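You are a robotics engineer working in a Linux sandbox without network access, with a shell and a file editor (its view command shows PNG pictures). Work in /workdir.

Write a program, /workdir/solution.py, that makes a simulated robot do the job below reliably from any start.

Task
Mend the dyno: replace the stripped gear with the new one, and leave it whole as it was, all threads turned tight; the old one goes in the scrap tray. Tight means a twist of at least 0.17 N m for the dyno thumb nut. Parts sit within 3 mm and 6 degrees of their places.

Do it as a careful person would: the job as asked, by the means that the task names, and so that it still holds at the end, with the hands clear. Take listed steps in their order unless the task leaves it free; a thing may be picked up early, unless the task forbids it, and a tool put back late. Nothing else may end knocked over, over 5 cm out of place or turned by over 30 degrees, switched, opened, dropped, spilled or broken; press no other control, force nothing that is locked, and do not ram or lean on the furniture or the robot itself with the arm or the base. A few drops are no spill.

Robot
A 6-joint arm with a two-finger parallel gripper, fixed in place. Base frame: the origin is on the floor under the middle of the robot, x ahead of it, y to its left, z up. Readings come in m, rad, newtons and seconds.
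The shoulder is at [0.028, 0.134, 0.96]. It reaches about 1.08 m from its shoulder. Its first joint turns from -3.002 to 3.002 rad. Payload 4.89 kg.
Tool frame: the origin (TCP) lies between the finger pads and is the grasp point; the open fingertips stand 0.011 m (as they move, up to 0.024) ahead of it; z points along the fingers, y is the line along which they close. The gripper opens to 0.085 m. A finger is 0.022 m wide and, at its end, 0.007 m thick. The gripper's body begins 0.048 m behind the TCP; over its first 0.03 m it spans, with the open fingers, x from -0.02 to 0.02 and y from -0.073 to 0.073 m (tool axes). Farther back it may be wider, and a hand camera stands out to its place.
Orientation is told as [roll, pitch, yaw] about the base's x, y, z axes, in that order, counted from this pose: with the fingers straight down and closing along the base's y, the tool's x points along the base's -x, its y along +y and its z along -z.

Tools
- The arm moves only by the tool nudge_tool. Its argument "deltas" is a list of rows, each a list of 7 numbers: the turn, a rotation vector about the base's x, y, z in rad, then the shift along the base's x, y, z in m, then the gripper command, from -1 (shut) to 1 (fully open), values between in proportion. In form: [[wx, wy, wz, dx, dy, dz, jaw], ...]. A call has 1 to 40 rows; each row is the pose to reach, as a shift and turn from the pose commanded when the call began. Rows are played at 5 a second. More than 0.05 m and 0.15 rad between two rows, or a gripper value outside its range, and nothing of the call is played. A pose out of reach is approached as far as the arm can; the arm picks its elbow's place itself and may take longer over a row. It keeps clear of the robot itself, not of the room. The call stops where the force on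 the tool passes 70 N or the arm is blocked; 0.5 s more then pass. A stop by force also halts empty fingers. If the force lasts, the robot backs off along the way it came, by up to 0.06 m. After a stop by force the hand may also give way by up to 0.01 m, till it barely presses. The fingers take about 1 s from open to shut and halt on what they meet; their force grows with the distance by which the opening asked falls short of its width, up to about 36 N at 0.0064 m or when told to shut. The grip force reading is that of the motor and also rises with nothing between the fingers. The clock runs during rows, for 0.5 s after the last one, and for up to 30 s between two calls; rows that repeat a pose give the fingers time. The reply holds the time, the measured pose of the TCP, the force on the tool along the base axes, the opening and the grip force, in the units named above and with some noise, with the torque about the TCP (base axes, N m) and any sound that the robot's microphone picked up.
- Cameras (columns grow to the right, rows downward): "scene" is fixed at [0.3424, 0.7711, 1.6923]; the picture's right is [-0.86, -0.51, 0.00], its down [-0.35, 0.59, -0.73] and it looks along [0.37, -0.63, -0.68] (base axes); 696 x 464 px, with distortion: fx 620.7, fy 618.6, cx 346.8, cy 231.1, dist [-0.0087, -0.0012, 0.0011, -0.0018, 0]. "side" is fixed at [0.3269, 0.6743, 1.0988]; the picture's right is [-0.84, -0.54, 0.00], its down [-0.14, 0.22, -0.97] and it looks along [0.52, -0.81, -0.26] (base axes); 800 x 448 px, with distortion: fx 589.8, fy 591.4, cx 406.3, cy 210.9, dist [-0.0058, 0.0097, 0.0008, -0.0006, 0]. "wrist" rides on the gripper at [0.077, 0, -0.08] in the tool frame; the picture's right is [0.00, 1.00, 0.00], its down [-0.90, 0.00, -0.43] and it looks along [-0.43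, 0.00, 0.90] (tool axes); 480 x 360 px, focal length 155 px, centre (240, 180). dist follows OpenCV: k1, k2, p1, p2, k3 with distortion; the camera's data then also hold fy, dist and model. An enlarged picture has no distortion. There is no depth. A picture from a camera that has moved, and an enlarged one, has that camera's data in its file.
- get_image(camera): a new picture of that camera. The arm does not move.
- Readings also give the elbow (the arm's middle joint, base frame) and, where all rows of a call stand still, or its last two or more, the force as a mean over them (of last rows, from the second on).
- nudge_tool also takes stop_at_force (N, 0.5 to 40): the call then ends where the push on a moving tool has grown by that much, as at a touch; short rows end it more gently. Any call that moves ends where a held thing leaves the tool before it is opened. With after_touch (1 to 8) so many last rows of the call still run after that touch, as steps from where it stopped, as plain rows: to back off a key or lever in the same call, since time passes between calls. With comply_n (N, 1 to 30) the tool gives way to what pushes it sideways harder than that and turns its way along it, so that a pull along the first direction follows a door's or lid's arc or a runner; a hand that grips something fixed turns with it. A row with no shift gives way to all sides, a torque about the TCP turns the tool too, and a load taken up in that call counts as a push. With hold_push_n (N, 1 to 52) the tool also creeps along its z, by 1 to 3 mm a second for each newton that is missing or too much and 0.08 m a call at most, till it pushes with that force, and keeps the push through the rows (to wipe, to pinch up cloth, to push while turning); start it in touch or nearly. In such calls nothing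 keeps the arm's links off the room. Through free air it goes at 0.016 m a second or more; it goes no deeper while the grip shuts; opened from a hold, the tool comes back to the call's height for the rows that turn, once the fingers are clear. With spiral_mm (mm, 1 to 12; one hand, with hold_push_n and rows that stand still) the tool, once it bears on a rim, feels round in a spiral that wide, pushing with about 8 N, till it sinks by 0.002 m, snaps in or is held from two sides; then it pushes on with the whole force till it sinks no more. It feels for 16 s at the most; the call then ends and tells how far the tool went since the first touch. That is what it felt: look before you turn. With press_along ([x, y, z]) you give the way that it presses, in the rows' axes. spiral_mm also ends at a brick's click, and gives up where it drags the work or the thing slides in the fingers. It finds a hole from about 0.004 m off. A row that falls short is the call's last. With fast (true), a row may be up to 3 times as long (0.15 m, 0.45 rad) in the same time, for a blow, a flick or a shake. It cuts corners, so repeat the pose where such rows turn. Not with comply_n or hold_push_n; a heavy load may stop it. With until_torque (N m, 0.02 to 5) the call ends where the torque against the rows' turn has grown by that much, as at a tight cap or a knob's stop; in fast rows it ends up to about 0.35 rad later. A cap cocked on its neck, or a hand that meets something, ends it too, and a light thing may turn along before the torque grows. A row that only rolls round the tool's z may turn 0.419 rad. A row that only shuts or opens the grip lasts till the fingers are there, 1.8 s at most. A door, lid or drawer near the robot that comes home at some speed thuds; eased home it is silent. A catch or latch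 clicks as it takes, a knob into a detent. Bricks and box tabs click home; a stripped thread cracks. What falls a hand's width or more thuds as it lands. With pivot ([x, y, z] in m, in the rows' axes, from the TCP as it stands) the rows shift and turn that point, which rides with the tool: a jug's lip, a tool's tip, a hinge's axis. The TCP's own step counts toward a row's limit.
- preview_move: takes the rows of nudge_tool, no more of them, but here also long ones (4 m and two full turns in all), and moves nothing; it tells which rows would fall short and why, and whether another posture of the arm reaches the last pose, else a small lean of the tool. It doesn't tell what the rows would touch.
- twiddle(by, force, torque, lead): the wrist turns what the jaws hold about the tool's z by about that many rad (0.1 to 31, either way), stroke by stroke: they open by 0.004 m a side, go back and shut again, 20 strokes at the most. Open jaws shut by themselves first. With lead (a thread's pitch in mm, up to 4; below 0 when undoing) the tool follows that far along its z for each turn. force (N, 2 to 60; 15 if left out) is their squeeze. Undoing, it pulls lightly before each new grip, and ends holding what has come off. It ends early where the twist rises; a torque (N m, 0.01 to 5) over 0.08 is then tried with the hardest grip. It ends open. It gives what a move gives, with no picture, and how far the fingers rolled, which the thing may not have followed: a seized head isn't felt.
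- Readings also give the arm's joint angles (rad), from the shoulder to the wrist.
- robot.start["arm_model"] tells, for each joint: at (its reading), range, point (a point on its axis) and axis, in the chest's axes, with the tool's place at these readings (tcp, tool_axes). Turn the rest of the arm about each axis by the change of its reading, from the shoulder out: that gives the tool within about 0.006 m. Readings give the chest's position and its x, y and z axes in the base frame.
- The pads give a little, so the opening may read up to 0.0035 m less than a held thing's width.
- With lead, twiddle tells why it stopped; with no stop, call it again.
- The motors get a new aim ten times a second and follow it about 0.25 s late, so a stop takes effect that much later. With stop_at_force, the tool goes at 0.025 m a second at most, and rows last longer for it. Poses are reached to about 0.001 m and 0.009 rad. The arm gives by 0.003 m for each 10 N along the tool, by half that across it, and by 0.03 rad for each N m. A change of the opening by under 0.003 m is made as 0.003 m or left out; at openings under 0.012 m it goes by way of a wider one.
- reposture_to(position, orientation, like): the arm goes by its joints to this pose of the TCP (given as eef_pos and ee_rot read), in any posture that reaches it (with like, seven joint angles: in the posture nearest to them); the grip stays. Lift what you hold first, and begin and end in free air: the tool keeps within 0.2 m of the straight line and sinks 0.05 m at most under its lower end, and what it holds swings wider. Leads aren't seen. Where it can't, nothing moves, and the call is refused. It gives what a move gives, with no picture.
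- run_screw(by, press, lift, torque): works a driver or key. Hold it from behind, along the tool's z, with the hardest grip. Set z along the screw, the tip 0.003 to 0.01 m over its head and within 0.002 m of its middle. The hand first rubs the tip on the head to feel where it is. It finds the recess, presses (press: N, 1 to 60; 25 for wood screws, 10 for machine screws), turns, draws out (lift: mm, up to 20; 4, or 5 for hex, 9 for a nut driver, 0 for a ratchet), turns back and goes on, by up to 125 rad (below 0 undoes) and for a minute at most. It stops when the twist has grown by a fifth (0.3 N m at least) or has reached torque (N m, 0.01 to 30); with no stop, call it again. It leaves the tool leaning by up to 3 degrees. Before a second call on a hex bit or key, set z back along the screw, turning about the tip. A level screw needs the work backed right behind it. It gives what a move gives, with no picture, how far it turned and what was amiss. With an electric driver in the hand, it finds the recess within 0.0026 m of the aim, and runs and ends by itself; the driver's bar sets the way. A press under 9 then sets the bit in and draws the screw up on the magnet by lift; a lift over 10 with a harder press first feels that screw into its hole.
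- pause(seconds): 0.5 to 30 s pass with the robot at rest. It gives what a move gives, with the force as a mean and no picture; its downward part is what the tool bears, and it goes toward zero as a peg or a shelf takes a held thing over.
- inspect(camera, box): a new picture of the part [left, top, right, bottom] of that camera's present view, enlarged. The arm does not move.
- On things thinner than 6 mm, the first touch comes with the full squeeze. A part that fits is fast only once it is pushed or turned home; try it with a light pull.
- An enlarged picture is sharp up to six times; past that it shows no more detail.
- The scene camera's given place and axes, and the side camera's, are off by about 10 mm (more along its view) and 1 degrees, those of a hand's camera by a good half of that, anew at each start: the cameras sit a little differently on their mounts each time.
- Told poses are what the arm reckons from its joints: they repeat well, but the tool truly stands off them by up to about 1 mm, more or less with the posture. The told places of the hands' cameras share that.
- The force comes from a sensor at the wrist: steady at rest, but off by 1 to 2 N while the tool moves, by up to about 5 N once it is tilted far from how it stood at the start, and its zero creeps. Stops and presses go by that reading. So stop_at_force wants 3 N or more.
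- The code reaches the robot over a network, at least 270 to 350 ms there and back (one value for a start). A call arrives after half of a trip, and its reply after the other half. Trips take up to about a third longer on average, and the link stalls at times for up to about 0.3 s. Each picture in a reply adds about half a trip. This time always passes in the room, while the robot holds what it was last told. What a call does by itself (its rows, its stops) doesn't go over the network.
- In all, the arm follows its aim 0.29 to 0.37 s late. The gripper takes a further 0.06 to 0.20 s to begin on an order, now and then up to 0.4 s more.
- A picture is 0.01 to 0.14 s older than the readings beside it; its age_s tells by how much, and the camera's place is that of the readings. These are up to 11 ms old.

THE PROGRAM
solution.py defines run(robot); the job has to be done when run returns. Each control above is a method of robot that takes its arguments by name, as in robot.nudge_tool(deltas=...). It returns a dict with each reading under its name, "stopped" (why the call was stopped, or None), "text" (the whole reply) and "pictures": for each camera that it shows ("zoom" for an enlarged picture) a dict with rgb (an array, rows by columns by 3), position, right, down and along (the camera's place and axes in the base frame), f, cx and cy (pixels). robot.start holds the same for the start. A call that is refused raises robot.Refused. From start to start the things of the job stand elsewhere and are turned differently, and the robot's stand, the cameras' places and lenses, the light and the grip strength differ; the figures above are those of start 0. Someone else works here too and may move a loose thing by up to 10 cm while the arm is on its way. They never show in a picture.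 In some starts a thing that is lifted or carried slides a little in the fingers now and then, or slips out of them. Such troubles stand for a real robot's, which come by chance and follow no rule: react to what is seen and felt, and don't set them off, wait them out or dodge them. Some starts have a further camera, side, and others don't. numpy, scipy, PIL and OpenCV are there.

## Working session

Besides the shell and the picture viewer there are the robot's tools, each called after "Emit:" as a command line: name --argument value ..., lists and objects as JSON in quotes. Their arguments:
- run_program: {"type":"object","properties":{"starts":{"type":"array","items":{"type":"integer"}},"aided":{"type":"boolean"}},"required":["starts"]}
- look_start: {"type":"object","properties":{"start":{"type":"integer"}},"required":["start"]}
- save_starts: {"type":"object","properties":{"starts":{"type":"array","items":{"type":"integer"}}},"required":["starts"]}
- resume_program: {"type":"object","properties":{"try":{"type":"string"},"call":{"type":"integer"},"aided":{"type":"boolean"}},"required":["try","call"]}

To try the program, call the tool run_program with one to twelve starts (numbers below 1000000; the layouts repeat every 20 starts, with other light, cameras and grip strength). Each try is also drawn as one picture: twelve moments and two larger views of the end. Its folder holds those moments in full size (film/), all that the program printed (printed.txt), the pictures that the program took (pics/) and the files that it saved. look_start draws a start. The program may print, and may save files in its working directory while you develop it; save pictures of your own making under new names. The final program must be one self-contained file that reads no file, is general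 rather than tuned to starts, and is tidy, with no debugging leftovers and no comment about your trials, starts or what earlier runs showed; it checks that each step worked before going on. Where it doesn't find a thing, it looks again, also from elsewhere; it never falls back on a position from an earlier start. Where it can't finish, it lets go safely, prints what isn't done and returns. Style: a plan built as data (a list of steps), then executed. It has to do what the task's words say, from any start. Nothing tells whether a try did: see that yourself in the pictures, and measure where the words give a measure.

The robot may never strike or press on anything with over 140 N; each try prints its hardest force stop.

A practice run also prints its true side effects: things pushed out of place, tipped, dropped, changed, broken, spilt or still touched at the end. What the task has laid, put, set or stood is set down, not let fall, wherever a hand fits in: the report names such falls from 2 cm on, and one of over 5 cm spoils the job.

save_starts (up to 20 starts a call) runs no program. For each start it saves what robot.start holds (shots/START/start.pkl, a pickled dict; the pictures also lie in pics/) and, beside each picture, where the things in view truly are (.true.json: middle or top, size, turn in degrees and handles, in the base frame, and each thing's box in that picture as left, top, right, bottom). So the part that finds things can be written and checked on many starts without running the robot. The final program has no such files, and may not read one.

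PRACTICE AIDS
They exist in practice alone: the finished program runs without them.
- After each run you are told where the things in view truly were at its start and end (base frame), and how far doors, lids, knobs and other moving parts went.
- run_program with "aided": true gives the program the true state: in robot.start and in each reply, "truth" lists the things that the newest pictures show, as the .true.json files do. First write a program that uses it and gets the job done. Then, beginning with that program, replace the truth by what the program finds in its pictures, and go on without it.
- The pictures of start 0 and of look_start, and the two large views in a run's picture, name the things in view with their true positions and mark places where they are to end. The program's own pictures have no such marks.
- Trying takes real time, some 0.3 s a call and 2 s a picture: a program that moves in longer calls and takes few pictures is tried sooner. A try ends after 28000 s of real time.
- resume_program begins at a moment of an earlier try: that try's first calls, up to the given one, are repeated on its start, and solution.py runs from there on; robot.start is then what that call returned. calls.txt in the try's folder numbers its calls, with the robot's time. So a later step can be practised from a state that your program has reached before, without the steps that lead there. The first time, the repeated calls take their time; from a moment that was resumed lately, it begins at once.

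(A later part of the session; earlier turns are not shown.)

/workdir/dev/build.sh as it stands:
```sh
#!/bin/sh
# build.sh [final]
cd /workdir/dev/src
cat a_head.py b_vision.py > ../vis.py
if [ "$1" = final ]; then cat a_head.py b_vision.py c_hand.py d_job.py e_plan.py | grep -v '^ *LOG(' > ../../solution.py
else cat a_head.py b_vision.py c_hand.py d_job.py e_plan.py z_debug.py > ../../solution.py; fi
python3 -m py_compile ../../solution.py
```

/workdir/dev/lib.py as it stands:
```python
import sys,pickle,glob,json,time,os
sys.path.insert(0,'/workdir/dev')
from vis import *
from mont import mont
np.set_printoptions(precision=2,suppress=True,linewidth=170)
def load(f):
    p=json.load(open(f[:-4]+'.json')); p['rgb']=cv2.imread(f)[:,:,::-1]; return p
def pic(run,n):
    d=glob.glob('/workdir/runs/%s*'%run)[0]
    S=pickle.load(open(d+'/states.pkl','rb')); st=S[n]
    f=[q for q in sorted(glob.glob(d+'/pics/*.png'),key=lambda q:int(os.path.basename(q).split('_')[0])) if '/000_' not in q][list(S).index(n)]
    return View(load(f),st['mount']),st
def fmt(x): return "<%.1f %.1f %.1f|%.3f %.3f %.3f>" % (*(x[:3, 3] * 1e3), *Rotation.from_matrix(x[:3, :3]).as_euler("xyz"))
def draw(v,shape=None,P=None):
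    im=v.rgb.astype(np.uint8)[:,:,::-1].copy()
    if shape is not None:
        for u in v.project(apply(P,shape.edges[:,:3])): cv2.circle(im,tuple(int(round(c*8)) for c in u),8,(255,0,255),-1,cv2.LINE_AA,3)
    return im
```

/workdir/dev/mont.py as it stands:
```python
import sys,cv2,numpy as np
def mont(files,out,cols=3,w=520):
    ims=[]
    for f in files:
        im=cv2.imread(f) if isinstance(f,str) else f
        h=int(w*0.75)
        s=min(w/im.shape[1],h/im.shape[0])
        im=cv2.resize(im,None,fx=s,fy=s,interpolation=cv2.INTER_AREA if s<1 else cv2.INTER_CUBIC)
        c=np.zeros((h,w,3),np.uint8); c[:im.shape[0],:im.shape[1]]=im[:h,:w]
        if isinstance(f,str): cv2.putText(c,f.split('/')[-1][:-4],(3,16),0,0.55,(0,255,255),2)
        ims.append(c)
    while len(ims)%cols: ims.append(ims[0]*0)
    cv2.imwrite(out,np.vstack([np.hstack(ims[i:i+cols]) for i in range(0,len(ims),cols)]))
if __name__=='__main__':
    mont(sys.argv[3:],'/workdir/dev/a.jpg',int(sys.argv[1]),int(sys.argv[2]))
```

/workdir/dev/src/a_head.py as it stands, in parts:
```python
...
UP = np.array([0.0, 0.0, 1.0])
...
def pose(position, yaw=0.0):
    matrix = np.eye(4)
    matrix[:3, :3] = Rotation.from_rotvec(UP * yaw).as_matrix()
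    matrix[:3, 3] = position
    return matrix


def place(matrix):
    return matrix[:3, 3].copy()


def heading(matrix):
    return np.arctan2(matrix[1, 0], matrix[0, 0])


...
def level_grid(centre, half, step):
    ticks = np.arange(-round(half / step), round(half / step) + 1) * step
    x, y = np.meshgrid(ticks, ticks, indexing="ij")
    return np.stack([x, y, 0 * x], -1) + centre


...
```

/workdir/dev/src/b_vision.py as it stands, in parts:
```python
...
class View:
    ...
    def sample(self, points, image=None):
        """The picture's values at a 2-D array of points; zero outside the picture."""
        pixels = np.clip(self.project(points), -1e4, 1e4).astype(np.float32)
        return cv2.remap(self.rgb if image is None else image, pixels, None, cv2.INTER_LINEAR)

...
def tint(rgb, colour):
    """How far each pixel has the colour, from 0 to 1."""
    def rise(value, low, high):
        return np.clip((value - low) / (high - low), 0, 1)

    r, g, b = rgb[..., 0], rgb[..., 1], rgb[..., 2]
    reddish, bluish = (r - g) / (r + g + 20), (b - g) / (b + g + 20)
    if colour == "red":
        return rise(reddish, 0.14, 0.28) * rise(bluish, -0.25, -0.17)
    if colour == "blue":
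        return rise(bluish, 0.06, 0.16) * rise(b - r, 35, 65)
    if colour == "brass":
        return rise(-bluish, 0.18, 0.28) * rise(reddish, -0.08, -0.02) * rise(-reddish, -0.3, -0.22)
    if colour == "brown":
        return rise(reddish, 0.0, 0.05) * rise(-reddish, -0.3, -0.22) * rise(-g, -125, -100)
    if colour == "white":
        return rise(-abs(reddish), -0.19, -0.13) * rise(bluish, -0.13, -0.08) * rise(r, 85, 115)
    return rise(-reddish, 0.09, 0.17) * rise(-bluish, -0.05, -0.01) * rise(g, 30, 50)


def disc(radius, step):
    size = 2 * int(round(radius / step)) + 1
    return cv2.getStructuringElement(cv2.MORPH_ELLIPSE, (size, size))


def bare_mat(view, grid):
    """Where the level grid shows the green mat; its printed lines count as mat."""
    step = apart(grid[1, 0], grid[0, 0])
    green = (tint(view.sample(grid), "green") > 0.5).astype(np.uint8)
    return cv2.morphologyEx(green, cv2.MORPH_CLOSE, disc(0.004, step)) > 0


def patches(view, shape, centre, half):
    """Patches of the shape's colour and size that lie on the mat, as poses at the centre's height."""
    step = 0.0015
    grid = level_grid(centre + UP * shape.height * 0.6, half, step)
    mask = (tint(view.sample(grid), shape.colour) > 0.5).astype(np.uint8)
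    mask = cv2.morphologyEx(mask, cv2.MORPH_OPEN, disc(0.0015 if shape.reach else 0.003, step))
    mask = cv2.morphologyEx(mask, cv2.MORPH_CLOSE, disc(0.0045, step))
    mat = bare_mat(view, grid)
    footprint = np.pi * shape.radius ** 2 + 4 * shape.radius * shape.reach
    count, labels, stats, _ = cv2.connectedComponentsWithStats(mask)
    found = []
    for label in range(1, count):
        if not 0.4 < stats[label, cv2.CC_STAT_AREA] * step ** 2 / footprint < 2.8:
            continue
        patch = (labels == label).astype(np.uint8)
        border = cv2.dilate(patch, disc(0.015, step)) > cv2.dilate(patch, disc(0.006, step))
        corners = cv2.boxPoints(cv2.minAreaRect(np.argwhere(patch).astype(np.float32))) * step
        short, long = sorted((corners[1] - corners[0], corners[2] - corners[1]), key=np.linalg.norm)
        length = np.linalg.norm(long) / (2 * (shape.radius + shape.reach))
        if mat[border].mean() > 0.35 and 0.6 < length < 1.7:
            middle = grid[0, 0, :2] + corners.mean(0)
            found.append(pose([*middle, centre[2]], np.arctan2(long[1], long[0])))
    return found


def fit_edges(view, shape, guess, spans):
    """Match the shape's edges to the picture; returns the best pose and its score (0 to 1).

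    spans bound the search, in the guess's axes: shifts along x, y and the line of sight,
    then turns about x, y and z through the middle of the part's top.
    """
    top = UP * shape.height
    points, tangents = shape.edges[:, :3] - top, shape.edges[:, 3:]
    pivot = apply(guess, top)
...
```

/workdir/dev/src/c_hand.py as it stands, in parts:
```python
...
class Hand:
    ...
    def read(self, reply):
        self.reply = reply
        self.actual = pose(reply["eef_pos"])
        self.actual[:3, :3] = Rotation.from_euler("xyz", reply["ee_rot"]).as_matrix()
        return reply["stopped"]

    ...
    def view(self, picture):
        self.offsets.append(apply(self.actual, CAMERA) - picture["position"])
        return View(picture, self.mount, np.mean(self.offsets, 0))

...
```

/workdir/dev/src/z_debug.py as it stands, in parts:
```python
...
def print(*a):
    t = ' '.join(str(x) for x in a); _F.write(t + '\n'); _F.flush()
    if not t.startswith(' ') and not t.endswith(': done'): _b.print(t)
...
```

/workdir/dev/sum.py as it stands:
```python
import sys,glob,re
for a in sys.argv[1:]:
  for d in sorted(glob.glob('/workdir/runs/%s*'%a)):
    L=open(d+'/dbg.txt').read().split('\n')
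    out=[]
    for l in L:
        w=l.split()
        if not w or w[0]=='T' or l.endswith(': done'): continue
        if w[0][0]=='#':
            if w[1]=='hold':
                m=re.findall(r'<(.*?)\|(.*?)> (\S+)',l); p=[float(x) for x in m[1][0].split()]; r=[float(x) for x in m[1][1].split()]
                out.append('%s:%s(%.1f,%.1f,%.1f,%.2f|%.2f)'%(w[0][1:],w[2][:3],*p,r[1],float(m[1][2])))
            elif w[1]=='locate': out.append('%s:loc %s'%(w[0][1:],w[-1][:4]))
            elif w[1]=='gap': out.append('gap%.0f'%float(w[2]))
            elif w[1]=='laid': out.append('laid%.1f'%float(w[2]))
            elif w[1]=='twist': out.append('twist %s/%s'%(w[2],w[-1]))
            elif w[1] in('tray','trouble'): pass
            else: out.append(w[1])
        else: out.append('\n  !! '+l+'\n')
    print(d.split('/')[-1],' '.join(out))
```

Emit:
run_program --starts '[1,2,3,4,5,7]' --aided true

```text
start 1: the program ran to its end; ended at 1341 s after 259 calls; force stops 0; side effects: none; picture: runs/016_start1/film.png
truly, at the start (base frame, m): new gear middle [0.588, 0.292, 0.749], turned -166.0 degrees; brass flywheel middle [0.715, 0.075, 0.792], turned -90.0 degrees; bearing bridge middle [0.715, 0.095, 0.807], turned -90.0 degrees; dyno thumb nut middle [0.715, 0.16, 0.818], turned -90.0 degrees; dyno thumb nut middle [0.715, 0.03, 0.818], turned -90.0 degrees; stripped gear middle [0.715, 0.109, 0.792], turned -90.0 degrees; scrap tray inside top [0.666, -0.158, 0.744], turned -86.0 degrees
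truly, at the end (base frame, m): new gear middle [0.715, 0.109, 0.792], turned -76.0 degrees; brass flywheel middle [0.715, 0.075, 0.792], turned -89.0 degrees; bearing bridge middle [0.715, 0.096, 0.807], turned -90.0 degrees; dyno thumb nut middle [0.715, 0.16, 0.818], turned -116.0 degrees; dyno thumb nut middle [0.715, 0.03, 0.818], turned -116.0 degrees; stripped gear middle [0.669, -0.157, 0.753], turned 180.0 degrees; scrap tray inside top [0.666, -0.158, 0.744], turned -86.0 degrees; dyno leaflet middle [0.886, 0.107, 0.883], turned -91.0 degrees; scrap tray middle [0.666, -0.158, 0.754], turned -86.0 degrees
The dyno is mended.

start 2: the program ran to its end; ended at 1307 s after 262 calls; force stops 0; side effects: none; picture: runs/016_start2/film.png
truly, at the start (base frame, m): new gear middle [0.805, 0.364, 0.749], turned 130.0 degrees; brass flywheel middle [0.815, 0.175, 0.792], turned -90.0 degrees; bearing bridge middle [0.815, 0.195, 0.807], turned -90.0 degrees; dyno thumb nut middle [0.815, 0.26, 0.818], turned -90.0 degrees; dyno thumb nut middle [0.815, 0.13, 0.818], turned -90.0 degrees; stripped gear middle [0.815, 0.209, 0.792], turned -90.0 degrees; scrap tray inside top [0.762, -0.013, 0.744], turned -127.0 degrees
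truly, at the end (base frame, m): new gear middle [0.815, 0.209, 0.792], turned -137.0 degrees; brass flywheel middle [0.815, 0.175, 0.792], turned -90.0 degrees; bearing bridge middle [0.815, 0.196, 0.807], turned -90.0 degrees; dyno thumb nut middle [0.815, 0.26, 0.818], turned -116.0 degrees; dyno thumb nut middle [0.815, 0.13, 0.818], turned -119.0 degrees; stripped gear middle [0.766, -0.013, 0.753], turned 180.0 degrees; scrap tray inside top [0.762, -0.013, 0.744], turned -127.0 degrees; dyno leaflet middle [0.959, 0.214, 0.883], turned -95.0 degrees; scrap tray middle [0.762, -0.013, 0.754], turned -127.0 degrees
The dyno is mended.

start 3: the program ran to its end; ended at 869 s after 225 calls; force stops 0; side effects: none; picture: runs/016_start3/film.png
truly, at the start (base frame, m): new gear middle [0.7, 0.233, 0.749], turned -179.0 degrees; brass flywheel middle [0.815, 0.125, 0.792], turned -90.0 degrees; bearing bridge middle [0.815, 0.145, 0.807], turned -90.0 degrees; dyno thumb nut middle [0.815, 0.21, 0.818], turned -90.0 degrees; dyno thumb nut middle [0.815, 0.08, 0.818], turned -90.0 degrees; stripped gear middle [0.815, 0.159, 0.792], turned -90.0 degrees; scrap tray inside top [0.777, -0.056, 0.744], turned -130.0 degrees
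truly, at the end (base frame, m): new gear middle [0.7, 0.233, 0.749], turned -179.0 degrees; brass flywheel middle [0.815, 0.125, 0.792], turned -90.0 degrees; bearing bridge middle [0.715, 0.146, 0.755], turned -93.0 degrees; dyno thumb nut middle [0.772, 0.329, 0.746], turned -90.0 degrees; dyno thumb nut middle [0.711, 0.018, 0.746], turned -91.0 degrees; stripped gear middle [0.815, 0.159, 0.792], turned -90.0 degrees; scrap tray inside top [0.777, -0.056, 0.744], turned -130.0 degrees; dyno leaflet middle [1.008, 0.088, 0.883], turned -89.0 degrees; scrap tray middle [0.777, -0.056, 0.754], turned -130.0 degrees
take off the bridge: it slipped out of the fingers
take off the bridge: it slipped out of the fingers
take off the bridge: the bearing bridge is not to be seen
take off the bridge: the bearing bridge is not to be seen
take off the bridge: the bearing bridge is not to be seen
take off the bridge: the bearing bridge is not to be seen
Not done: take off the bridge; take off the flywheel; put the stripped gear in the scrap tray; fit the new gear; fit the flywheel; fit the bridge; put on the first nut; tighten the first nut; put on the second nut; tighten the second nut; take the hand away

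start 4: the program ran to its end; ended at 948 s after 236 calls; force stops 0; side effects: none; picture: runs/016_start4/film.png
truly, at the start (base frame, m): new gear middle [0.554, 0.294, 0.749], turned 145.0 degrees; brass flywheel middle [0.715, 0.075, 0.792], turned -90.0 degrees; bearing bridge middle [0.715, 0.095, 0.807], turned -90.0 degrees; dyno thumb nut middle [0.715, 0.16, 0.818], turned -90.0 degrees; dyno thumb nut middle [0.715, 0.03, 0.818], turned -90.0 degrees; stripped gear middle [0.715, 0.109, 0.792], turned -90.0 degrees; scrap tray inside top [0.696, -0.226, 0.744], turned -94.0 degrees; dyno leaflet middle [0.88, 0.097, 0.883], turned -96.0 degrees
truly, at the end (base frame, m): new gear middle [0.554, 0.294, 0.749], turned 145.0 degrees; brass flywheel middle [0.717, 0.359, 0.749], turned -180.0 degrees; bearing bridge middle [0.615, 0.095, 0.744], turned -90.0 degrees; dyno thumb nut middle [0.679, 0.287, 0.746], turned -91.0 degrees; dyno thumb nut middle [0.618, -0.04, 0.746], turned -91.0 degrees; stripped gear middle [0.699, -0.226, 0.753], turned 179.0 degrees; scrap tray inside top [0.696, -0.226, 0.744], turned -94.0 degrees; dyno leaflet middle [0.88, 0.097, 0.883], turned -96.0 degrees; scrap tray middle [0.696, -0.226, 0.754], turned -94.0 degrees
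fit the new gear: the new gear is not to be seen
fit the new gear: the new gear is not to be seen
fit the new gear: the new gear is not to be seen
fit the new gear: the new gear is not to be seen
fit the new gear: the new gear is not to be seen
fit the new gear: the new gear is not to be seen
Not done: fit the new gear; fit the flywheel; fit the bridge; put on the first nut; tighten the first nut; put on the second nut; tighten the second nut; take the hand away

start 5: the program ran to its end; ended at 1114 s after 335 calls; force stops 0; side effects: none; picture: runs/016_start5/film.png
truly, at the start (base frame, m): new gear middle [0.732, 0.17, 0.749], turned 151.0 degrees; brass flywheel middle [0.765, -0.025, 0.792], turned -90.0 degrees; bearing bridge middle [0.765, -0.005, 0.807], turned -90.0 degrees; dyno thumb nut middle [0.765, 0.06, 0.818], turned -90.0 degrees; dyno thumb nut middle [0.765, -0.07, 0.818], turned -90.0 degrees; stripped gear middle [0.765, 0.009, 0.792], turned -90.0 degrees; scrap tray inside top [0.697, -0.209, 0.744], turned -94.0 degrees
truly, at the end (base frame, m): new gear middle [0.765, 0.009, 0.792], turned -120.0 degrees; brass flywheel middle [0.765, -0.025, 0.792], turned -89.0 degrees; bearing bridge middle [0.666, 0.003, 0.744], turned -90.0 degrees; dyno thumb nut middle [0.638, 0.174, 0.746], turned -90.0 degrees; dyno thumb nut middle [0.669, -0.11, 0.746], turned -91.0 degrees; stripped gear middle [0.699, -0.21, 0.753], turned 180.0 degrees; scrap tray inside top [0.697, -0.209, 0.744], turned -94.0 degrees; dyno leaflet middle [0.938, -0.039, 0.883], turned -87.0 degrees; scrap tray middle [0.697, -0.209, 0.754], turned -94.0 degrees
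fit the bridge: the bearing bridge is not to be seen
fit the bridge: the bearing bridge is not to be seen
fit the bridge: the bearing bridge is not to be seen
fit the bridge: the bearing bridge is not to be seen
fit the bridge: the bearing bridge is not to be seen
fit the bridge: the bearing bridge is not to be seen
Not done: fit the bridge; put on the first nut; tighten the first nut; put on the second nut; tighten the second nut; take the hand away

start 7: the program ran to its end; ended at 898 s after 227 calls; force stops 0; side effects: none; picture: runs/016_start7/film.png
truly, at the start (base frame, m): new gear middle [0.814, -0.033, 0.749], turned 155.0 degrees; brass flywheel middle [0.815, 0.075, 0.792], turned -90.0 degrees; bearing bridge middle [0.815, 0.095, 0.807], turned -90.0 degrees; dyno thumb nut middle [0.815, 0.16, 0.818], turned -90.0 degrees; dyno thumb nut middle [0.815, 0.03, 0.818], turned -90.0 degrees; stripped gear middle [0.815, 0.109, 0.792], turned -90.0 degrees; scrap tray inside top [0.785, -0.16, 0.744], turned -65.0 degrees
truly, at the end (base frame, m): new gear middle [0.814, -0.033, 0.749], turned 155.0 degrees; brass flywheel middle [0.815, 0.075, 0.792], turned -90.0 degrees; bearing bridge middle [0.815, 0.095, 0.807], turned -90.0 degrees; dyno thumb nut middle [0.672, 0.246, 0.746], turned -90.0 degrees; dyno thumb nut middle [0.719, -0.042, 0.746], turned -90.0 degrees; stripped gear middle [0.815, 0.109, 0.792], turned -90.0 degrees; scrap tray inside top [0.785, -0.16, 0.744], turned -65.0 degrees; dyno leaflet middle [0.966, 0.137, 0.883], turned -86.0 degrees; scrap tray middle [0.785, -0.16, 0.754], turned -65.0 degrees
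take off the bridge: it slipped out of the fingers
take off the bridge: the bearing bridge is not to be seen
take off the bridge: the bearing bridge is not to be seen
take off the bridge: the bearing bridge is not to be seen
take off the bridge: the bearing bridge is not to be seen
take off the bridge: the bearing bridge is not to be seen
Not done: take off the bridge; take off the flywheel; put the stripped gear in the scrap tray; fit the new gear; fit the flywheel; fit the bridge; put on the first nut; tighten the first nut; put on the second nut; tighten the second nut; take the hand away
```

```bash
cd /workdir; python3 dev/sum.py 016 | uniq | cut -c1-1500; echo; grep -n "left the tool" -B5 -A6 runs/016_start3/log.txt | cut -c1-200 | head -40; grep -m2 -A7 trouble runs/016_start3/dbg.txt; grep "left the tool" -B4 -A3 runs/016_start7/log.txt | cut -c1-200;  grep -m1 -A7 trouble runs/016_start7/dbg.txt
```

```text
016_start1 40:thu(-0.6,-0.4,-25.6,-0.02|0.57) 43:thu(-0.8,0.2,-25.3,-0.01|0.60) laid0.1 66:thu(-0.8,-0.1,-24.9,0.01|0.58) 69:thu(-1.0,0.0,-24.4,0.01|0.62) laid-0.4 81:bea(-0.1,-0.2,-24.8,-0.00|0.71) 84:bea(-0.0,-0.3,-25.1,-0.00|0.74) laid-0.4 96:fly(-0.9,0.3,-31.0,-0.00|0.77) 99:fly(-0.9,-0.2,-31.4,-0.00|0.68) laid0.1 115:str(-0.7,0.3,-33.7,-0.00|0.30) 121:str(-0.9,0.1,-33.5,-0.01|0.25) laid0.1 131:loc 0.32 135:new(-0.2,-0.0,-33.3,-0.01|0.20) 137:new(-0.1,0.3,-34.4,-0.01|0.22) 139:new(7.0,0.1,-39.7,-0.10|0.33) gap26 spiral 149:loc 0.64 153:fly(-0.5,-0.1,-31.8,-0.00|0.68) 155:fly(-0.0,-0.2,-31.9,-0.01|0.68) 157:fly(-0.3,-0.3,-32.3,-0.01|0.77) gap26 spiral 167:loc 0.76 171:bea(-0.1,0.0,-25.2,0.00|0.76) 173:bea(-0.0,0.0,-25.6,0.00|0.75) 175:bea(-0.0,-0.1,-24.9,0.00|0.71) gap1 184:loc 0.65 188:thu(-0.5,-0.1,-25.6,0.00|0.64) 190:thu(0.4,-0.2,-24.3,-0.01|0.60) 192:thu(-0.3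,0.1,-24.1,0.00|0.63) gap-1 twist 0.320/6 223:loc 0.67 227:thu(-1.1,-0.2,-25.4,-0.01|0.67) 229:thu(-1.3,-0.1,-25.4,0.02|0.62) 231:thu(-1.5,-0.5,-25.2,0.02|0.63) gap7 spiral twist 0.290/6 
  !! The dyno is mended.

016_start2 40:thu(-0.7,-0.5,-24.3,-0.00|0.66) 43:thu(-1.0,-0.2,-25.0,0.01|0.61) laid-0.1 66:thu(-1.5,-0.5,-24.2,-0.00|0.57) 69:thu(-1.7,-0.2,-23.9,0.00|0.64) laid-0.3 81:bea(-0.5,-0.1,-24.2,-0.01|0.72) 84:bea(-0.1,-0.3,-24.5,-0.00|0.74) laid-0.4 96:fly(-1.0,-0.2,-31.0,0.00|0.72) 99:fly(-0.8,-0.3,-31.3,-0.00|0.71) laid0.4 115:str(-0.9,-0.3,-33.0,0.01|0.27) 121:str(-0.8,-0.2,-30.3,0.00|0.27) laid-2.9 131:loc 0.33 135:new(-1.5,-0.3,-33.1,0.07|0.23) 137:new(7.5,-0.2,-39.2,-0.12|0.25) 139:new(7.5,-0.2,-38.9,-0.13|0.28) gap0 148:loc 0.65 152:fly(-0.2,0.0,-30.6,0.00|0.70) 154:fly(0.1,-0.5,-31.0,0.00|0.72) 156:fly(0.2,-0.1,-30.7,0.00|0.73) gap0 165:loc 0.77 169:bea(0.4,-0.1,-24.6,0.00|0.77) 171:bea(-0.1,-0.3,-24.8,0.01|0.74) 173:bea(0.3,-0.0,-24.4,0.00|0.73) gap1 182:loc 0.65 186:thu(-1.5,-0.5,-24.3,0.01|0.64) 188:thu(-1.5,-0.4,-24.2,0.01|0.63) 190:thu(-1.4,0.1,-23.6,0.01|0.63) gap0 twist 0.300/6 222:loc 0.68 226:thu(-0.6,-0.2,-25.4,-0.01|0.68) 228:thu(-0.9,-0.4,-25.5,-0.01|0.63) 230:thu(-1.3,-0.4,-24.7,0.00|0.64) gap0 twist 0.280/6 
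  !! The dyno is mended.

016_start3 41:thu(-0.8,-0.6,-25.1,-0.01|0.64) 44:thu(-1.0,-0.1,-25.0,-0.01|0.60) laid0.2 67:thu(0.1,-0.4,-24.2,-0.01|0.57) 70:thu(-0.2,-0.1,-24.2,-0.00|0.60) laid-1.1 82:bea(-0.3,-0.2,-25.1,0.00|0.65) 85:bea(0.2,-0.2,-24.9,0.00|0.65) 
  !! take off the bridge: it slipped out of the fingers
 95:loc 0.71 99:bea(0.4,-0.2,-25.3,-0.00|0.74) 101:bea(0.5,-0.5,-25.3,-0.00|0.67) 
  !! take off the bridge: it slipped out of the fingers
 
  !! take off the bridge: the bearing bridge is not to be seen
 
  !! take off the bridge: the bearing bridge is not to be seen
 
  !! take off the bridge: the bearing bridge is not to be seen
 
  !! take off the bridge: the bearing bridge is not to be seen
 
  !! Not done: take off the bridge; take off the flywheel; put the stripped gear in the scrap tray; fit the new gear; fit the flywheel; fit the bridge; put on the first nut; tighten the first nut; put on the second nut; tighten the second nut; take the hand away

016_start4 41:thu(-0.9,-0.3,-24.2,-0.02|0.62) 44:thu(-0.8,-0.4,-24.5,-0.02|0.62) laid-0.2 67:thu(-0.3,-0.2,-24.1,-0.02|0.62) 70:thu(-0.9,-0.2,-24.1,-0.00|0.63) laid0.0 82:bea(0.5,-0.4,-24.8,-0.01|0.68) 85:bea(0.0,-0.2,-24.4,-0.01|0.70) laid-0.5 97:fly(-1.8,-0.3,-31.1,0.01|0.69) 100:fly(-1.5,-0.7,-31.8,0.00|0.69) laid0.1 116:str(-0.3,-0.2,-33.8,0.06|0.29) 122:str(-1.0,-0.3,-33.7,0.07|0.25) laid-0.1 136:loc 0.04 
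  !! fit the new gear: the new gear is not to be seen
 159:loc 0.03 
  !! fit the new gear: the new gear is not to be seen
 186:loc 0.03 
  !! fit the new gear: the new gear is not to be seen
 
  !! fit the new gear: the new gear is not to be seen
 212:loc 0.03 
  !! fit the new gear: the new gear is not to be seen
 
  !! fit the new gear: the new gear is not to be seen
 
  !! Not done: fit the new gear; fit the flywheel; fit the bridge; put on the first nut; tighten the first nut; put on the second nut; tighten the second nut; take the hand away

016_start5 40:thu(-0.7,0.3,-25.4,-0.00|0.58) 43:thu(-0.3,0.2,-25.4,0.00|0.61) laid0.0 66:thu(-1.5,0.6,-24.8,0.04|0.58) 69:thu(-0.9,0.4,-24.7,0.01|0.62) laid0.0 81:bea(0.0,0.4,-24.6,0.01|0.72) 84:bea(0.4,0.2,-24.6,0.01|0.74) laid-0.5 96:fly(-0.7,0.3,-31.6,0.01|0.74) 99:fly(-0.0,0.2,-31.7,0.01|0.70) laid0.0 115:str(-0.5,0.4,-34.1,0.06|0.28) 121:str(0.0,0.7,-34.7,0.06|0.27) laid0.0 131:loc 0.29 135:new(-1.0,0.5,-33.6,0.06|0.25) 137:new(0.3,0.4,-34.0,0.01|0.24) 139:new(-0.1,0.5,-33.0,0.02|0.28) gap0 148:loc 0.72 152:fly(-0.2,-0.0,-31.7,0.01|0.69) 154:fly(-0.2,0.1,-31.8,0.01|0.68) 156:fly(-0.1,0.6,-31.5,0.01|0.75) gap26 spiral 
  !! fit the bridge: the bearing bridge is not to be seen
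 
  !! fit the bridge: the bearing bridge is not to be seen
 
  !! fit the bridge: the bearing bridge is not to be seen
 
  !! fit the bridge: the bearing bridge is not to be seen
 
  !! fit the bridge: the bearing bridge is not to be seen
 
  !! fit the bridge: the bearing bridge is not to be seen
 
  !! Not done: fit the bridge; put on the first nut; tighten the first nut; put on the second nut; tighten the second nut; take the hand away

016_start7 40:thu(-1.5,0.2,-24.3,0.01|0.59) 43:thu(-1.2,-0.1,-24.3,0.01|0.60) laid-0.2 66:thu(-0.2,-0.1,-24.7,-0.01|0.57) 69:thu(0.5,-0.0,-22.8,-0.01|0.62) laid-1.7 
  !! take off the bridge: it slipped out of the fingers
 
  !! take off the bridge: the bearing bridge is not to be seen
 
  !! take off the bridge: the bearing bridge is not to be seen
 
  !! take off the bridge: the bearing bridge is not to be seen
 
  !! take off the bridge: the bearing bridge is not to be seen
 
  !! take off the bridge: the bearing bridge is not to be seen
 
  !! Not done: take off the bridge; take off the flywheel; put the stripped gear in the scrap tray; fit the new gear; fit the flywheel; fit the bridge; put on the first nut; tighten the first nut; put on the second nut; tighten the second nut; take the hand away


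82-82 inspect {'camera': 'wrist', 'box': [105, 86, 375, 289]}
83-83 get_image {'camera': 'wrist'}
84-84 nudge_tool 8x[   0.     -0.      0.   -148.32  -27.38   -0.05   -1.  ]  -> p[0.6671, 0.1167, 0.8743] r[-0.004, 0.0, 1.576] F[-1.3, -0.1, -0.9] T[-0.02, -0.17, -0.01] w0.0240 ff42  
85-85 inspect {'camera': 'wrist', 'box': [105, 85, 376, 289]}
86-86 nudge_tool 4x[  0.     0.     0.     0.     0.   -69.77  -1.  ]  -> p[0.6671, 0.1168, 0.8045] r[-0.004, 0.0, 1.576] F[-1.7, 0.7, -0.9] T[-0.1, -0.22, 0.0] w0.0240 ff42  
87:87 nudge_tool 8x[  0.     0.     0.     0.     0.   -31.97  -1.  ] {'stop_at_force': 6} -> p[0.6672, 0.1167, 0.7864] r[-0.004, 0.0, 1.576] F[-0.6, 0.3, 0.1] T[-0.05, -0.08, 0.0] w0.0000 ff29 stoppe
88-88 get_image {'camera': 'scene'}
89-89 nudge_tool 3x[ 0.    0.    0.    0.    0.    0.   -0.06]  -> p[0.6672, 0.1167, 0.7865] r[-0.004, 0.0, 1.576] F[-0.8, 0.1, 0.1] T[-0.01, -0.12, 0.0] w0.0400 ff0  
90-90 nudge_tool 5x[ 0.    0.    0.    0.    0.   88.   -0.06]  -> p[0.6669, 0.117, 0.8744] r[-0.004, 0.0, 1.576] F[-1.8, -0.1, -0.4] T[0.01, -0.25, -0.02] w0.0400 ff0  
91-91 nudge_tool 15x[ 0.    0.   -1.58  0.3  -0.3   0.    0.41]  -> p[0.6672, 0.1168, 0.8744] r[0.0, 0.0, -0.002] F[-1.0, 0.0, 0.1] T[-0.01, -0.15, -0.02] w0.0600 ff0  
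92-92 get_image {'camera': 'wrist'}
93-93 nudge_tool 15x[  0.    -0.     1.57   0.75 -24.     0.     0.41]  -> p[0.668, 0.0928, 0.8741] r[0.003, -0.003, 1.571] F[-1.5, 0.4, -0.7] T[-0.07, -0.19, -0.01] w0.0600 ff0  
--
98-98 nudge_tool 3x[ 0.  0.  0.  0.  0.  0. -1.]  -> p[0.668, 0.1165, 0.7645] r[-0.004, 0.0, 1.569] F[-2.0, 0.4, 1.9] T[0.14, -0.2, 0.05] w0.0240 ff43  
99-99 inspect {'camera': 'wrist', 'box': [105, 86, 375, 289]}
100-100 nudge_tool 6x[  0.    0.    0.    0.    0.  110.2  -1. ]  -> p[0.6678, 0.1165, 0.8742] r[-0.002, 0.0, 1.569] F[-1.6, 0.4, -1.3] T[-0.07, -0.22, -0.01] w0.0240 ff43  
101-101 inspect {'camera': 'wrist', 'box': [105, 86, 375, 289]}
102-102 get_image {'camera': 'wrist'}
103:103 nudge_tool 15x[  0.     0.    -1.57  67.74  27.8  125.05  -1.  ]  -> p[0.7216, 0.1392, 0.9743] r[-0.002, 0.004, 0.317] F[-0.6, 0.1, -0.2] T[-0.02, -0.1, -0.03] w0.0000 ff34 stopped in row 12: 
104-104 get_image {'camera': 'scene'}
105-105 nudge_tool 3x[ 0.    0.    0.    0.    0.    0.   -0.06]  -> p[0.7216, 0.1392, 0.9743] r[-0.002, 0.002, 0.321] F[-0.7, 0.4, -0.2] T[-0.06, -0.12, -0.03] w0.0400 ff0  
106-106 nudge_tool 5x[  0.    -0.    -0.32   0.     0.   -99.9    0.41]  -> p[0.7218, 0.1391, 0.8745] r[0.0, 0.0, -0.005] F[-1.9, 0.6, 0.5] T[-0.1, -0.27, -0.01] w0.0600 ff0  
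107-107 get_image {'camera': 'wrist'}
108-108 nudge_tool 14x[-0.    0.    1.52 -1.52  7.8  -0.1   0.41]  -> p[0.72, 0.1463, 0.8748] r[-0.002, -0.002, 1.519] F[-1.3, 0.0, 0.2] T[0.0, -0.18, -0.02] w0.0600 ff0  
109-109 nudge_tool 3x[  0.     0.    -0.     0.     0.   -45.2    0.41]  -> p[0.7195, 0.1469, 0.8294] r[-0.002, -0.002, 1.517] F[-0.7, 0.2, 0.2] T[-0.04, -0.09, -0.01] w0.0600 ff0  
    #87 trouble
        T new gear [0.7, 0.233, 0.749] -179.0 0 [0.74, 0.759]
        T brass flywheel [0.815, 0.125, 0.792] -90.0 0 [0.783, 0.802]
        T bearing bridge [0.667, 0.118, 0.744] -90.0 0 [0.74, 0.748]
        T dyno thumb nut [0.772, 0.329, 0.746] -90.0 0 [0.74, 0.753]
        T dyno thumb nut [0.711, 0.018, 0.746] -91.0 0 [0.74, 0.753]
        T stripped gear [0.815, 0.159, 0.792] -90.0 0 [0.783, 0.802]
        T scrap tray [0.777, -0.056, 0.754] -130.0 0 [0.74, 0.768]
--
    #103 trouble
        T new gear [0.7, 0.233, 0.749] -179.0 0 [0.74, 0.759]
        T brass flywheel [0.815, 0.125, 0.792] -90.0 0 [0.783, 0.802]
        T bearing bridge [0.715, 0.146, 0.755] -93.0 89 [0.74, 0.77]
        T dyno thumb nut [0.772, 0.329, 0.746] -90.0 0 [0.74, 0.753]
        T dyno thumb nut [0.711, 0.018, 0.746] -91.0 0 [0.74, 0.753]
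        T stripped gear [0.815, 0.159, 0.792] -90.0 0 [0.783, 0.802]
        T scrap tray [0.777, -0.056, 0.754] -130.0 0 [0.74, 0.768]
75 nudge_tool 15x[ -0.     0.     1.57  96.24 135.79   0.05  -0.06]  -> p[0.8144, 0.0952, 0.8745] r[0.0, 0.0, 1.571] F[-0.2, -0.5, 0.7] T[0.06, -0.01, 0.01] w0.0396 ff0  
76 nudge_tool 2x[ -0.    -0.    -0.     0.1   -0.07 -17.22  -0.06]  -> p[0.8146, 0.0949, 0.8568] r[0.0, 0.0, 1.571] F[-0.6, 0.7, 0.9] T[-0.11, -0.08, 0.02] w0.0396 ff0  
77 nudge_tool 12x[  0.     0.     0.     0.     0.   -30.    -0.06] {'stop_at_force': 6} -> p[0.8151, 0.0953, 0.8272] r[0.0, 0.0, 1.571] F[-0.8, -0.2, -0.3] T[0.03, -0.1, 0.0] w0.0396 ff0  
78 nudge_tool 3x[ 0.  0.  0.  0.  0.  0. -1.]  -> p[0.8151, 0.0952, 0.8273] r[0.0, 0.0, 1.571] F[-0.7, 0.1, 0.2] T[-0.04, -0.08, 0.01] w0.0240 ff45  
79 nudge_tool 7x[ 0.   0.   0.   0.   0.  21.5 -1. ] {'stop_at_force': 20} -> p[0.8149, 0.0952, 0.8484] r[-0.002, 0.0, 1.571] F[-0.5, 1.1, 0.0] T[-0.18, -0.05, -0.01] w0.0000 ff17 stopped in row 7: th
80 get_image {'camera': 'scene'}
81 nudge_tool 3x[ 0.    0.    0.    0.    0.    0.   -0.06]  -> p[0.8149, 0.0953, 0.8484] r[0.0, 0.0, 1.571] F[-0.3, 0.9, -0.2] T[-0.15, -0.05, 0.0] w0.0400 ff0  
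82 nudge_tool 3x[ 0.    0.    0.    0.    0.   26.   -0.06]  -> p[0.8148, 0.0953, 0.8745] r[0.0, 0.0, 1.571] F[-0.6, 0.4, 0.7] T[-0.07, -0.07, 0.01] w0.0400 ff0  
    #79 trouble
        T new gear [0.814, -0.033, 0.749] 155.0 0 [0.74, 0.759]
        T brass flywheel [0.815, 0.075, 0.792] -90.0 0 [0.783, 0.802]
        T bearing bridge [0.815, 0.095, 0.807] -90.0 0 [0.803, 0.811]
        T dyno thumb nut [0.672, 0.246, 0.746] -90.0 0 [0.74, 0.753]
        T dyno thumb nut [0.719, -0.042, 0.746] -90.0 0 [0.74, 0.753]
        T stripped gear [0.815, 0.109, 0.792] -90.0 0 [0.783, 0.802]
        T dyno leaflet [0.966, 0.137, 0.883] -86.0 0 [0.74, 1.027]
```

```bash
cd /workdir; grep -n "get_image\|inspect" runs/016_start4/log.txt | sed -n '27,36p' | cut -c1-80 | tr '\n' ';'; echo; grep -n "get_image\|inspect" runs/016_start5/log.txt | sed -n '36,44p' | cut -c1-80| tr '\n' ';'; echo; grep -n "get_image\|inspect" runs/016_start3/log.txt | sed -n '24,30p' | cut -c1-80| tr '\n' ';'
python3 - <<'E'
import sys; sys.path.insert(0,'/workdir/dev')
from lib import *
ims=[]
for run,ns in (('016_start4',[129,131,133,136]),('016_start5',[163,166,168,171]),('016_start3',[83,102,107,110])):
    S=list(pickle.load(open(f'/workdir/runs/{run}/states.pkl','rb')))
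    for n in ns:
        k=min(S,key=lambda q:abs(q-n)); v,st=pic(run,k); im=draw(v); cv2.putText(im,f'{run} {k}',(5,20),0,0.6,(0,255,255),2); ims.append(im)
mont(ims,'/workdir/dev/a.jpg',4,480)
E
```

```text
120:120 get_image {'camera': 'wrist'};122:122 inspect {'camera': 'wrist', 'box': [179, 165, 298, 254]};129:129 get_image {'camera': 'wrist'};131:131 get_image {'camera': 'wrist'};133:133 get_image {'camera': 'wrist'};136:136 inspect {'camera': 'wrist', 'box': [185, 136, 292, 217]};140:140 inspect {'camera': 'wrist', 'box': [175, 130, 295, 220]};143:143 get_image {'camera': 'wrist'};145:145 get_image {'camera': 'wrist'};148:148 inspect {'camera': 'wrist', 'box': [185, 136, 292, 217]};
152:152 inspect {'camera': 'wrist', 'box': [182, 167, 296, 253]};154:154 inspect {'camera': 'wrist', 'box': [182, 167, 296, 253]};156:156 inspect {'camera': 'wrist', 'box': [182, 167, 297, 253]};163:163 get_image {'camera': 'wrist'};166:166 inspect {'camera': 'wrist', 'box': [129, 80, 349, 245]};169:169 get_image {'camera': 'wrist'};171:171 get_image {'camera': 'wrist'};174:174 inspect {'camera': 'wrist', 'box': [129, 79, 349, 245]};177:177 get_image {'camera': 'wrist'};
101:101 inspect {'camera': 'wrist', 'box': [105, 86, 375, 289]};102:102 get_image {'camera': 'wrist'};104:104 get_image {'camera': 'scene'};107:107 get_image {'camera': 'wrist'};110:110 inspect {'camera': 'wrist', 'box': [129, 80, 349, 245]};113:113 get_image {'camera': 'wrist'};115:115 get_image {'camera': 'wrist'};
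```

View /workdir/dev/a.jpg

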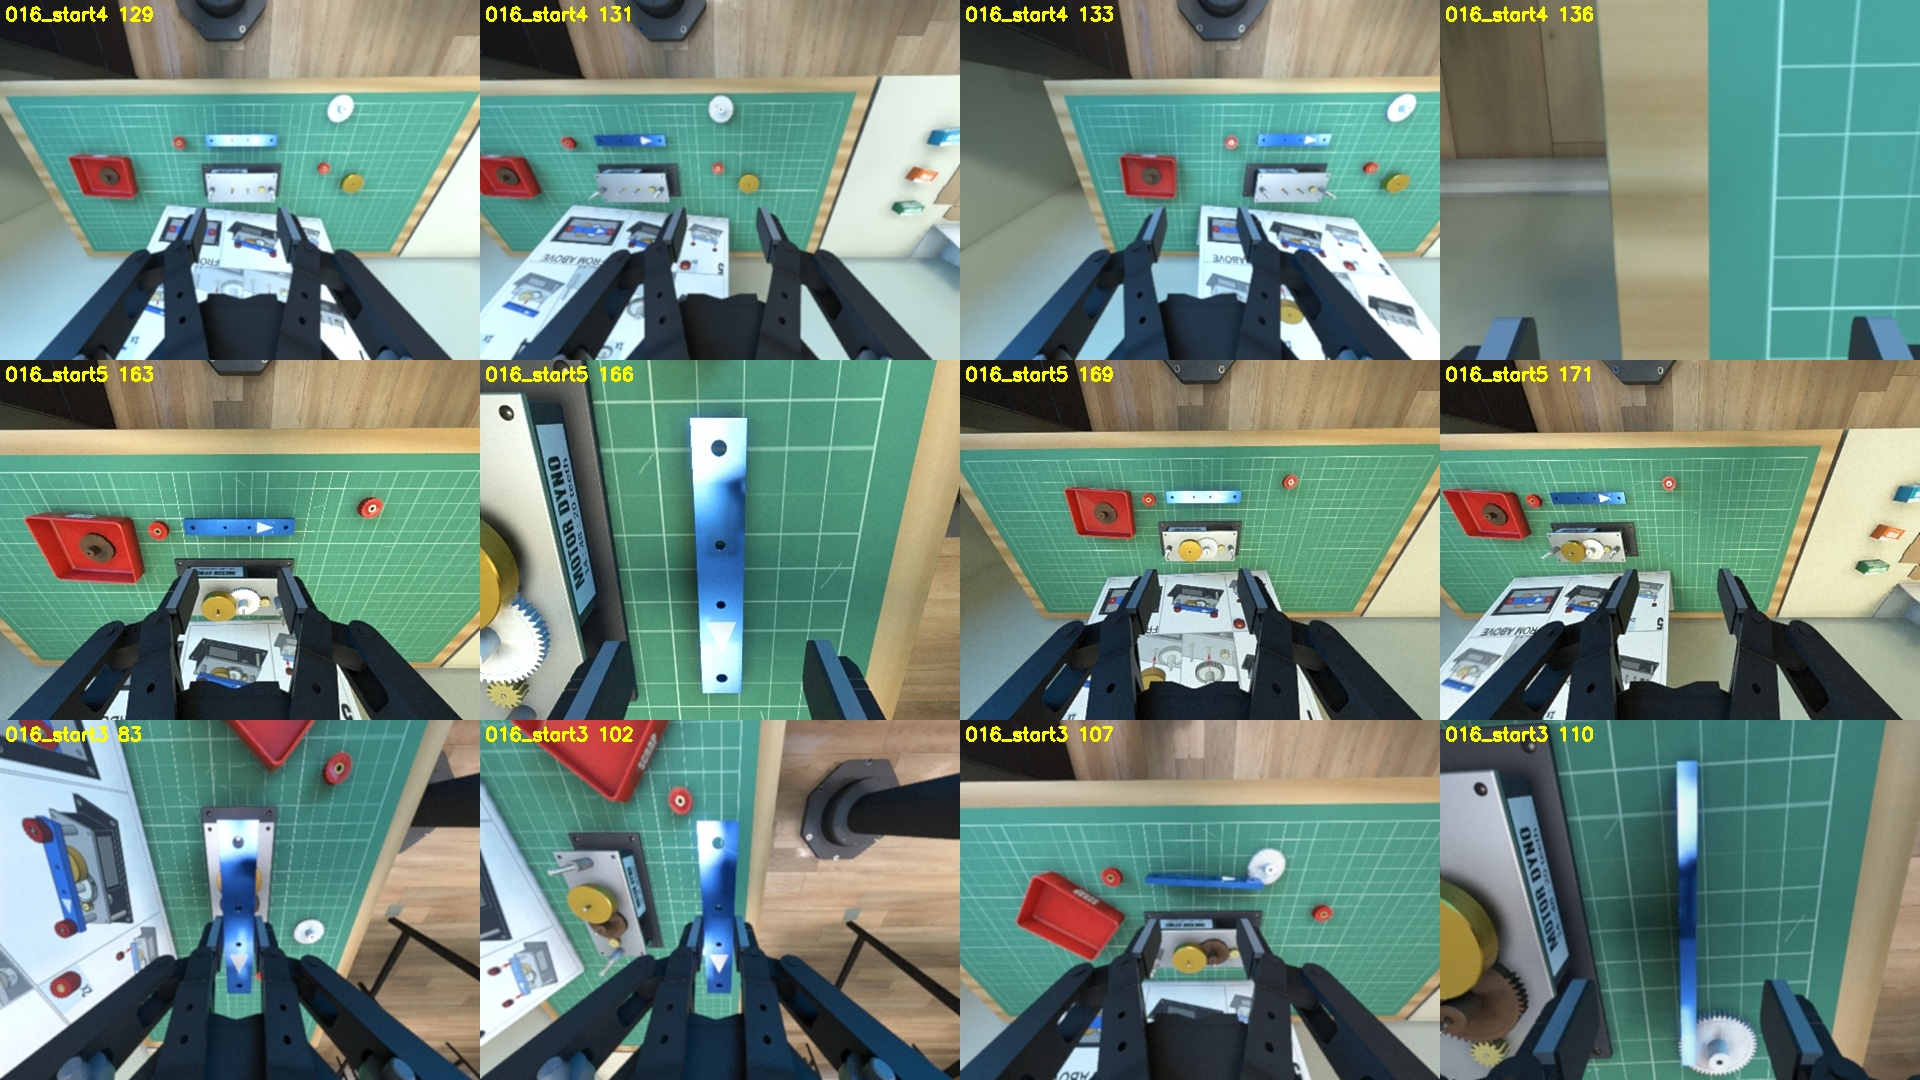

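```bash
cd /workdir/dev/src; python3 - <<'E'
import re
def sub(f,a,b):
    s=open(f).read(); assert s.count(a)==1,(f,a,s.count(a)); open(f,'w').write(s.replace(a,b))
def between(f,a,b,new):
    s=open(f).read(); i=s.index(a); j=s.index(b,i); open(f,'w').write(s[:i]+new+s[j:])
between('b_vision.py','def patches(','def fit_edges','''def likely_places(view, shape, centre, half):
    """Where the shape's colour (or glare) fills its outline and ends there: (merit, pose), best first."""
    step = max(half / 220, shape.radius / 16)
    grid = level_grid(centre + UP * shape.height * 0.6, half, step)
    rgb = view.sample(grid)
    own = tint(rgb, shape.colour)
    alike = np.maximum(own, 0.75 * tint(rgb, "glare"))
    unlike = (1 - own + 2 * bare_mat(view, grid)).astype(np.float32) / 3
    x, y, _ = np.moveaxis(level_grid(np.zeros(3), shape.radius + shape.reach + 0.02, step), -1, 0)
    yaws = np.arange(0, np.pi, step * 2 / (shape.radius + shape.reach)) if shape.reach else [0.0]
    merits = []
    for yaw in yaws:
        along, across = x * np.cos(yaw) + y * np.sin(yaw), y * np.cos(yaw) - x * np.sin(yaw)
        outside = np.hypot(np.maximum(abs(along) - shape.reach, 0), across) - shape.radius
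        inside, border = outside < 0, (outside > 0.003) & (outside < 0.014)
        merits.append(cv2.filter2D(alike, -1, inside / inside.sum()) * cv2.filter2D(unlike, -1, border / border.sum()))
    merit, best = np.max(merits, 0), np.argmax(merits, 0)
    peaks = np.argwhere((merit > 0.25) & (merit == cv2.dilate(merit, disc(shape.radius + shape.reach / 2, step))))
    found = [(merit[i, j], pose([*grid[i, j, :2], centre[2]], yaws[best[i, j]])) for i, j in peaks]
    return sorted(found, key=lambda sighting: -sighting[0])


''')
sub('b_vision.py','''    return rise(-reddish, 0.09''','''    if colour == "glare":
        return rise(rgb.min(-1), 150, 190)
    return rise(-reddish, 0.09''')
E
../build.sh; cd /workdir; cat > dev/v7.py <<'E'
from lib import *
def show(run,n,names):
    v,st=pic(run,n); c=np.array([*st['actual'][:2,3],st['dyno'][2,3]])
    for nm in names:
        t=time.time(); r=likely_places(v,globals()[nm],c,0.42)
        print(run,n,nm,' '.join('%.2f@(%.3f,%.3f,%.2f)'%(m,*place(p)[:2],heading(p)) for m,p in r[:4]),'%.1fs'%(time.time()-t))
A=['NUT','BRIDGE','FLYWHEEL','NEW_GEAR','OLD_GEAR','TRAY']
show('016_start4',129,A); show('016_start4',133,A); show('016_start5',169,A); show('016_start5',163,A[:2]); show('016_start3',107,A)
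E
python3 dev/v7.py
```

```text
016_start4 129 NUT 0.66@(0.617,-0.038,0.00) 0.65@(0.680,0.288,0.00) 0.49@(0.560,0.305,0.00) 0.47@(0.615,0.126,0.00) 0.0s
016_start4 129 BRIDGE 0.48@(0.615,0.095,1.62) 0.47@(0.762,0.105,1.57) 0.45@(0.892,0.330,0.49) 0.40@(0.850,-0.132,2.55) 0.7s
016_start4 129 FLYWHEEL 0.92@(0.720,0.364,0.00) 0.65@(0.556,0.292,0.00) 0.41@(0.842,0.294,0.00) 0.39@(0.797,-0.084,0.00) 0.0s
016_start4 129 NEW_GEAR 0.82@(0.556,0.292,0.00) 0.47@(0.611,0.076,0.00) 0.47@(0.751,0.160,0.00) 0.47@(0.613,0.112,0.00) 0.0s
016_start4 129 OLD_GEAR 0.61@(0.556,0.292,0.00) 0.39@(0.842,0.294,0.00) 0.38@(0.753,0.154,0.00) 0.37@(0.749,0.036,0.00) 0.0s
016_start4 129 TRAY 0.52@(0.696,-0.207,2.96) 0.43@(0.720,0.071,1.59) 0.2s
016_start4 133 NUT 0.69@(0.681,0.289,0.00) 0.48@(0.798,-0.093,0.00) 0.45@(0.660,-0.175,0.00) 0.44@(0.569,0.291,0.00) 0.0s
016_start4 133 BRIDGE 0.76@(0.617,0.094,1.52) 0.45@(0.836,0.232,1.47) 0.43@(0.861,-0.099,3.03) 0.37@(0.806,-0.034,1.47) 0.6s
016_start4 133 FLYWHEEL 0.57@(0.555,0.287,0.00) 0.41@(0.802,-0.085,0.00) 0.36@(0.836,0.218,0.00) 0.36@(0.830,0.176,0.00) 0.0s
016_start4 133 NEW_GEAR 0.71@(0.557,0.287,0.00) 0.50@(0.800,-0.085,0.00) 0.46@(0.752,0.190,0.00) 0.41@(0.756,0.052,0.00) 0.0s
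016_start4 133 OLD_GEAR 0.55@(0.557,0.287,0.00) 0.39@(0.802,-0.083,0.00) 0.36@(0.836,0.211,0.00) 0.33@(0.819,0.075,0.00) 0.0s
016_start4 133 TRAY 0.54@(0.699,-0.228,1.38) 0.36@(0.723,0.129,1.59) 0.26@(0.857,0.256,0.74) 0.2s
016_start5 169 NUT 0.78@(0.670,-0.110,0.00) 0.75@(0.637,0.174,0.00) 0.61@(0.666,-0.036,0.00) 0.58@(0.666,0.031,0.00) 0.0s
016_start5 169 BRIDGE 0.62@(0.666,0.005,1.57) 0.35@(0.878,-0.039,1.62) 0.30@(0.811,-0.015,1.57) 0.30@(0.809,0.068,1.62) 0.6s
016_start5 169 FLYWHEEL 0.40@(0.664,-0.024,0.00) 0.40@(0.666,-0.024,0.00) 0.39@(0.800,-0.028,0.00) 0.38@(0.664,0.020,0.00) 0.0s
016_start5 169 NEW_GEAR 0.53@(0.664,-0.024,0.00) 0.52@(0.666,0.020,0.00) 0.46@(0.800,-0.074,0.00) 0.43@(0.882,-0.230,0.00) 0.0s
016_start5 169 OLD_GEAR 0.38@(0.664,-0.022,0.00) 0.38@(0.666,-0.022,0.00) 0.36@(0.664,0.018,0.00) 0.36@(0.666,0.018,0.00) 0.0s
016_start5 169 TRAY 0.53@(0.699,-0.194,2.96) 0.31@(0.768,0.033,1.59) 0.2s
016_start5 163 NUT 0.83@(0.671,-0.111,0.00) 0.83@(0.638,0.176,0.00) 0.49@(0.663,-0.155,0.00) 0.49@(0.747,-0.288,0.00) 0.0s
016_start5 163 BRIDGE 0.97@(0.665,0.004,1.57) 0.28@(0.906,-0.019,1.13) 0.26@(0.925,0.050,0.64) 0.26@(0.936,-0.101,2.74) 0.6s
016_start3 107 NUT 0.82@(0.710,0.017,0.00) 0.75@(0.773,0.330,0.00) 0.48@(0.787,-0.143,0.00) 0.48@(0.695,0.242,0.00) 0.0s
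016_start3 107 BRIDGE 0.69@(0.720,0.143,1.52) 0.25@(0.983,0.154,0.78) 0.6s
016_start3 107 FLYWHEEL 0.57@(0.699,0.229,0.00) 0.41@(0.878,0.118,0.00) 0.27@(0.945,0.214,0.00) 0.0s
016_start3 107 NEW_GEAR 0.84@(0.699,0.229,0.00) 0.35@(0.878,0.191,0.00) 0.34@(0.621,-0.100,0.00) 0.32@(0.615,0.023,0.00) 0.0s
016_start3 107 OLD_GEAR 0.52@(0.699,0.231,0.00) 0.28@(0.859,0.170,0.00) 0.26@(0.945,0.215,0.00) 0.0s
016_start3 107 TRAY 0.57@(0.763,-0.077,2.43) 0.2s
```

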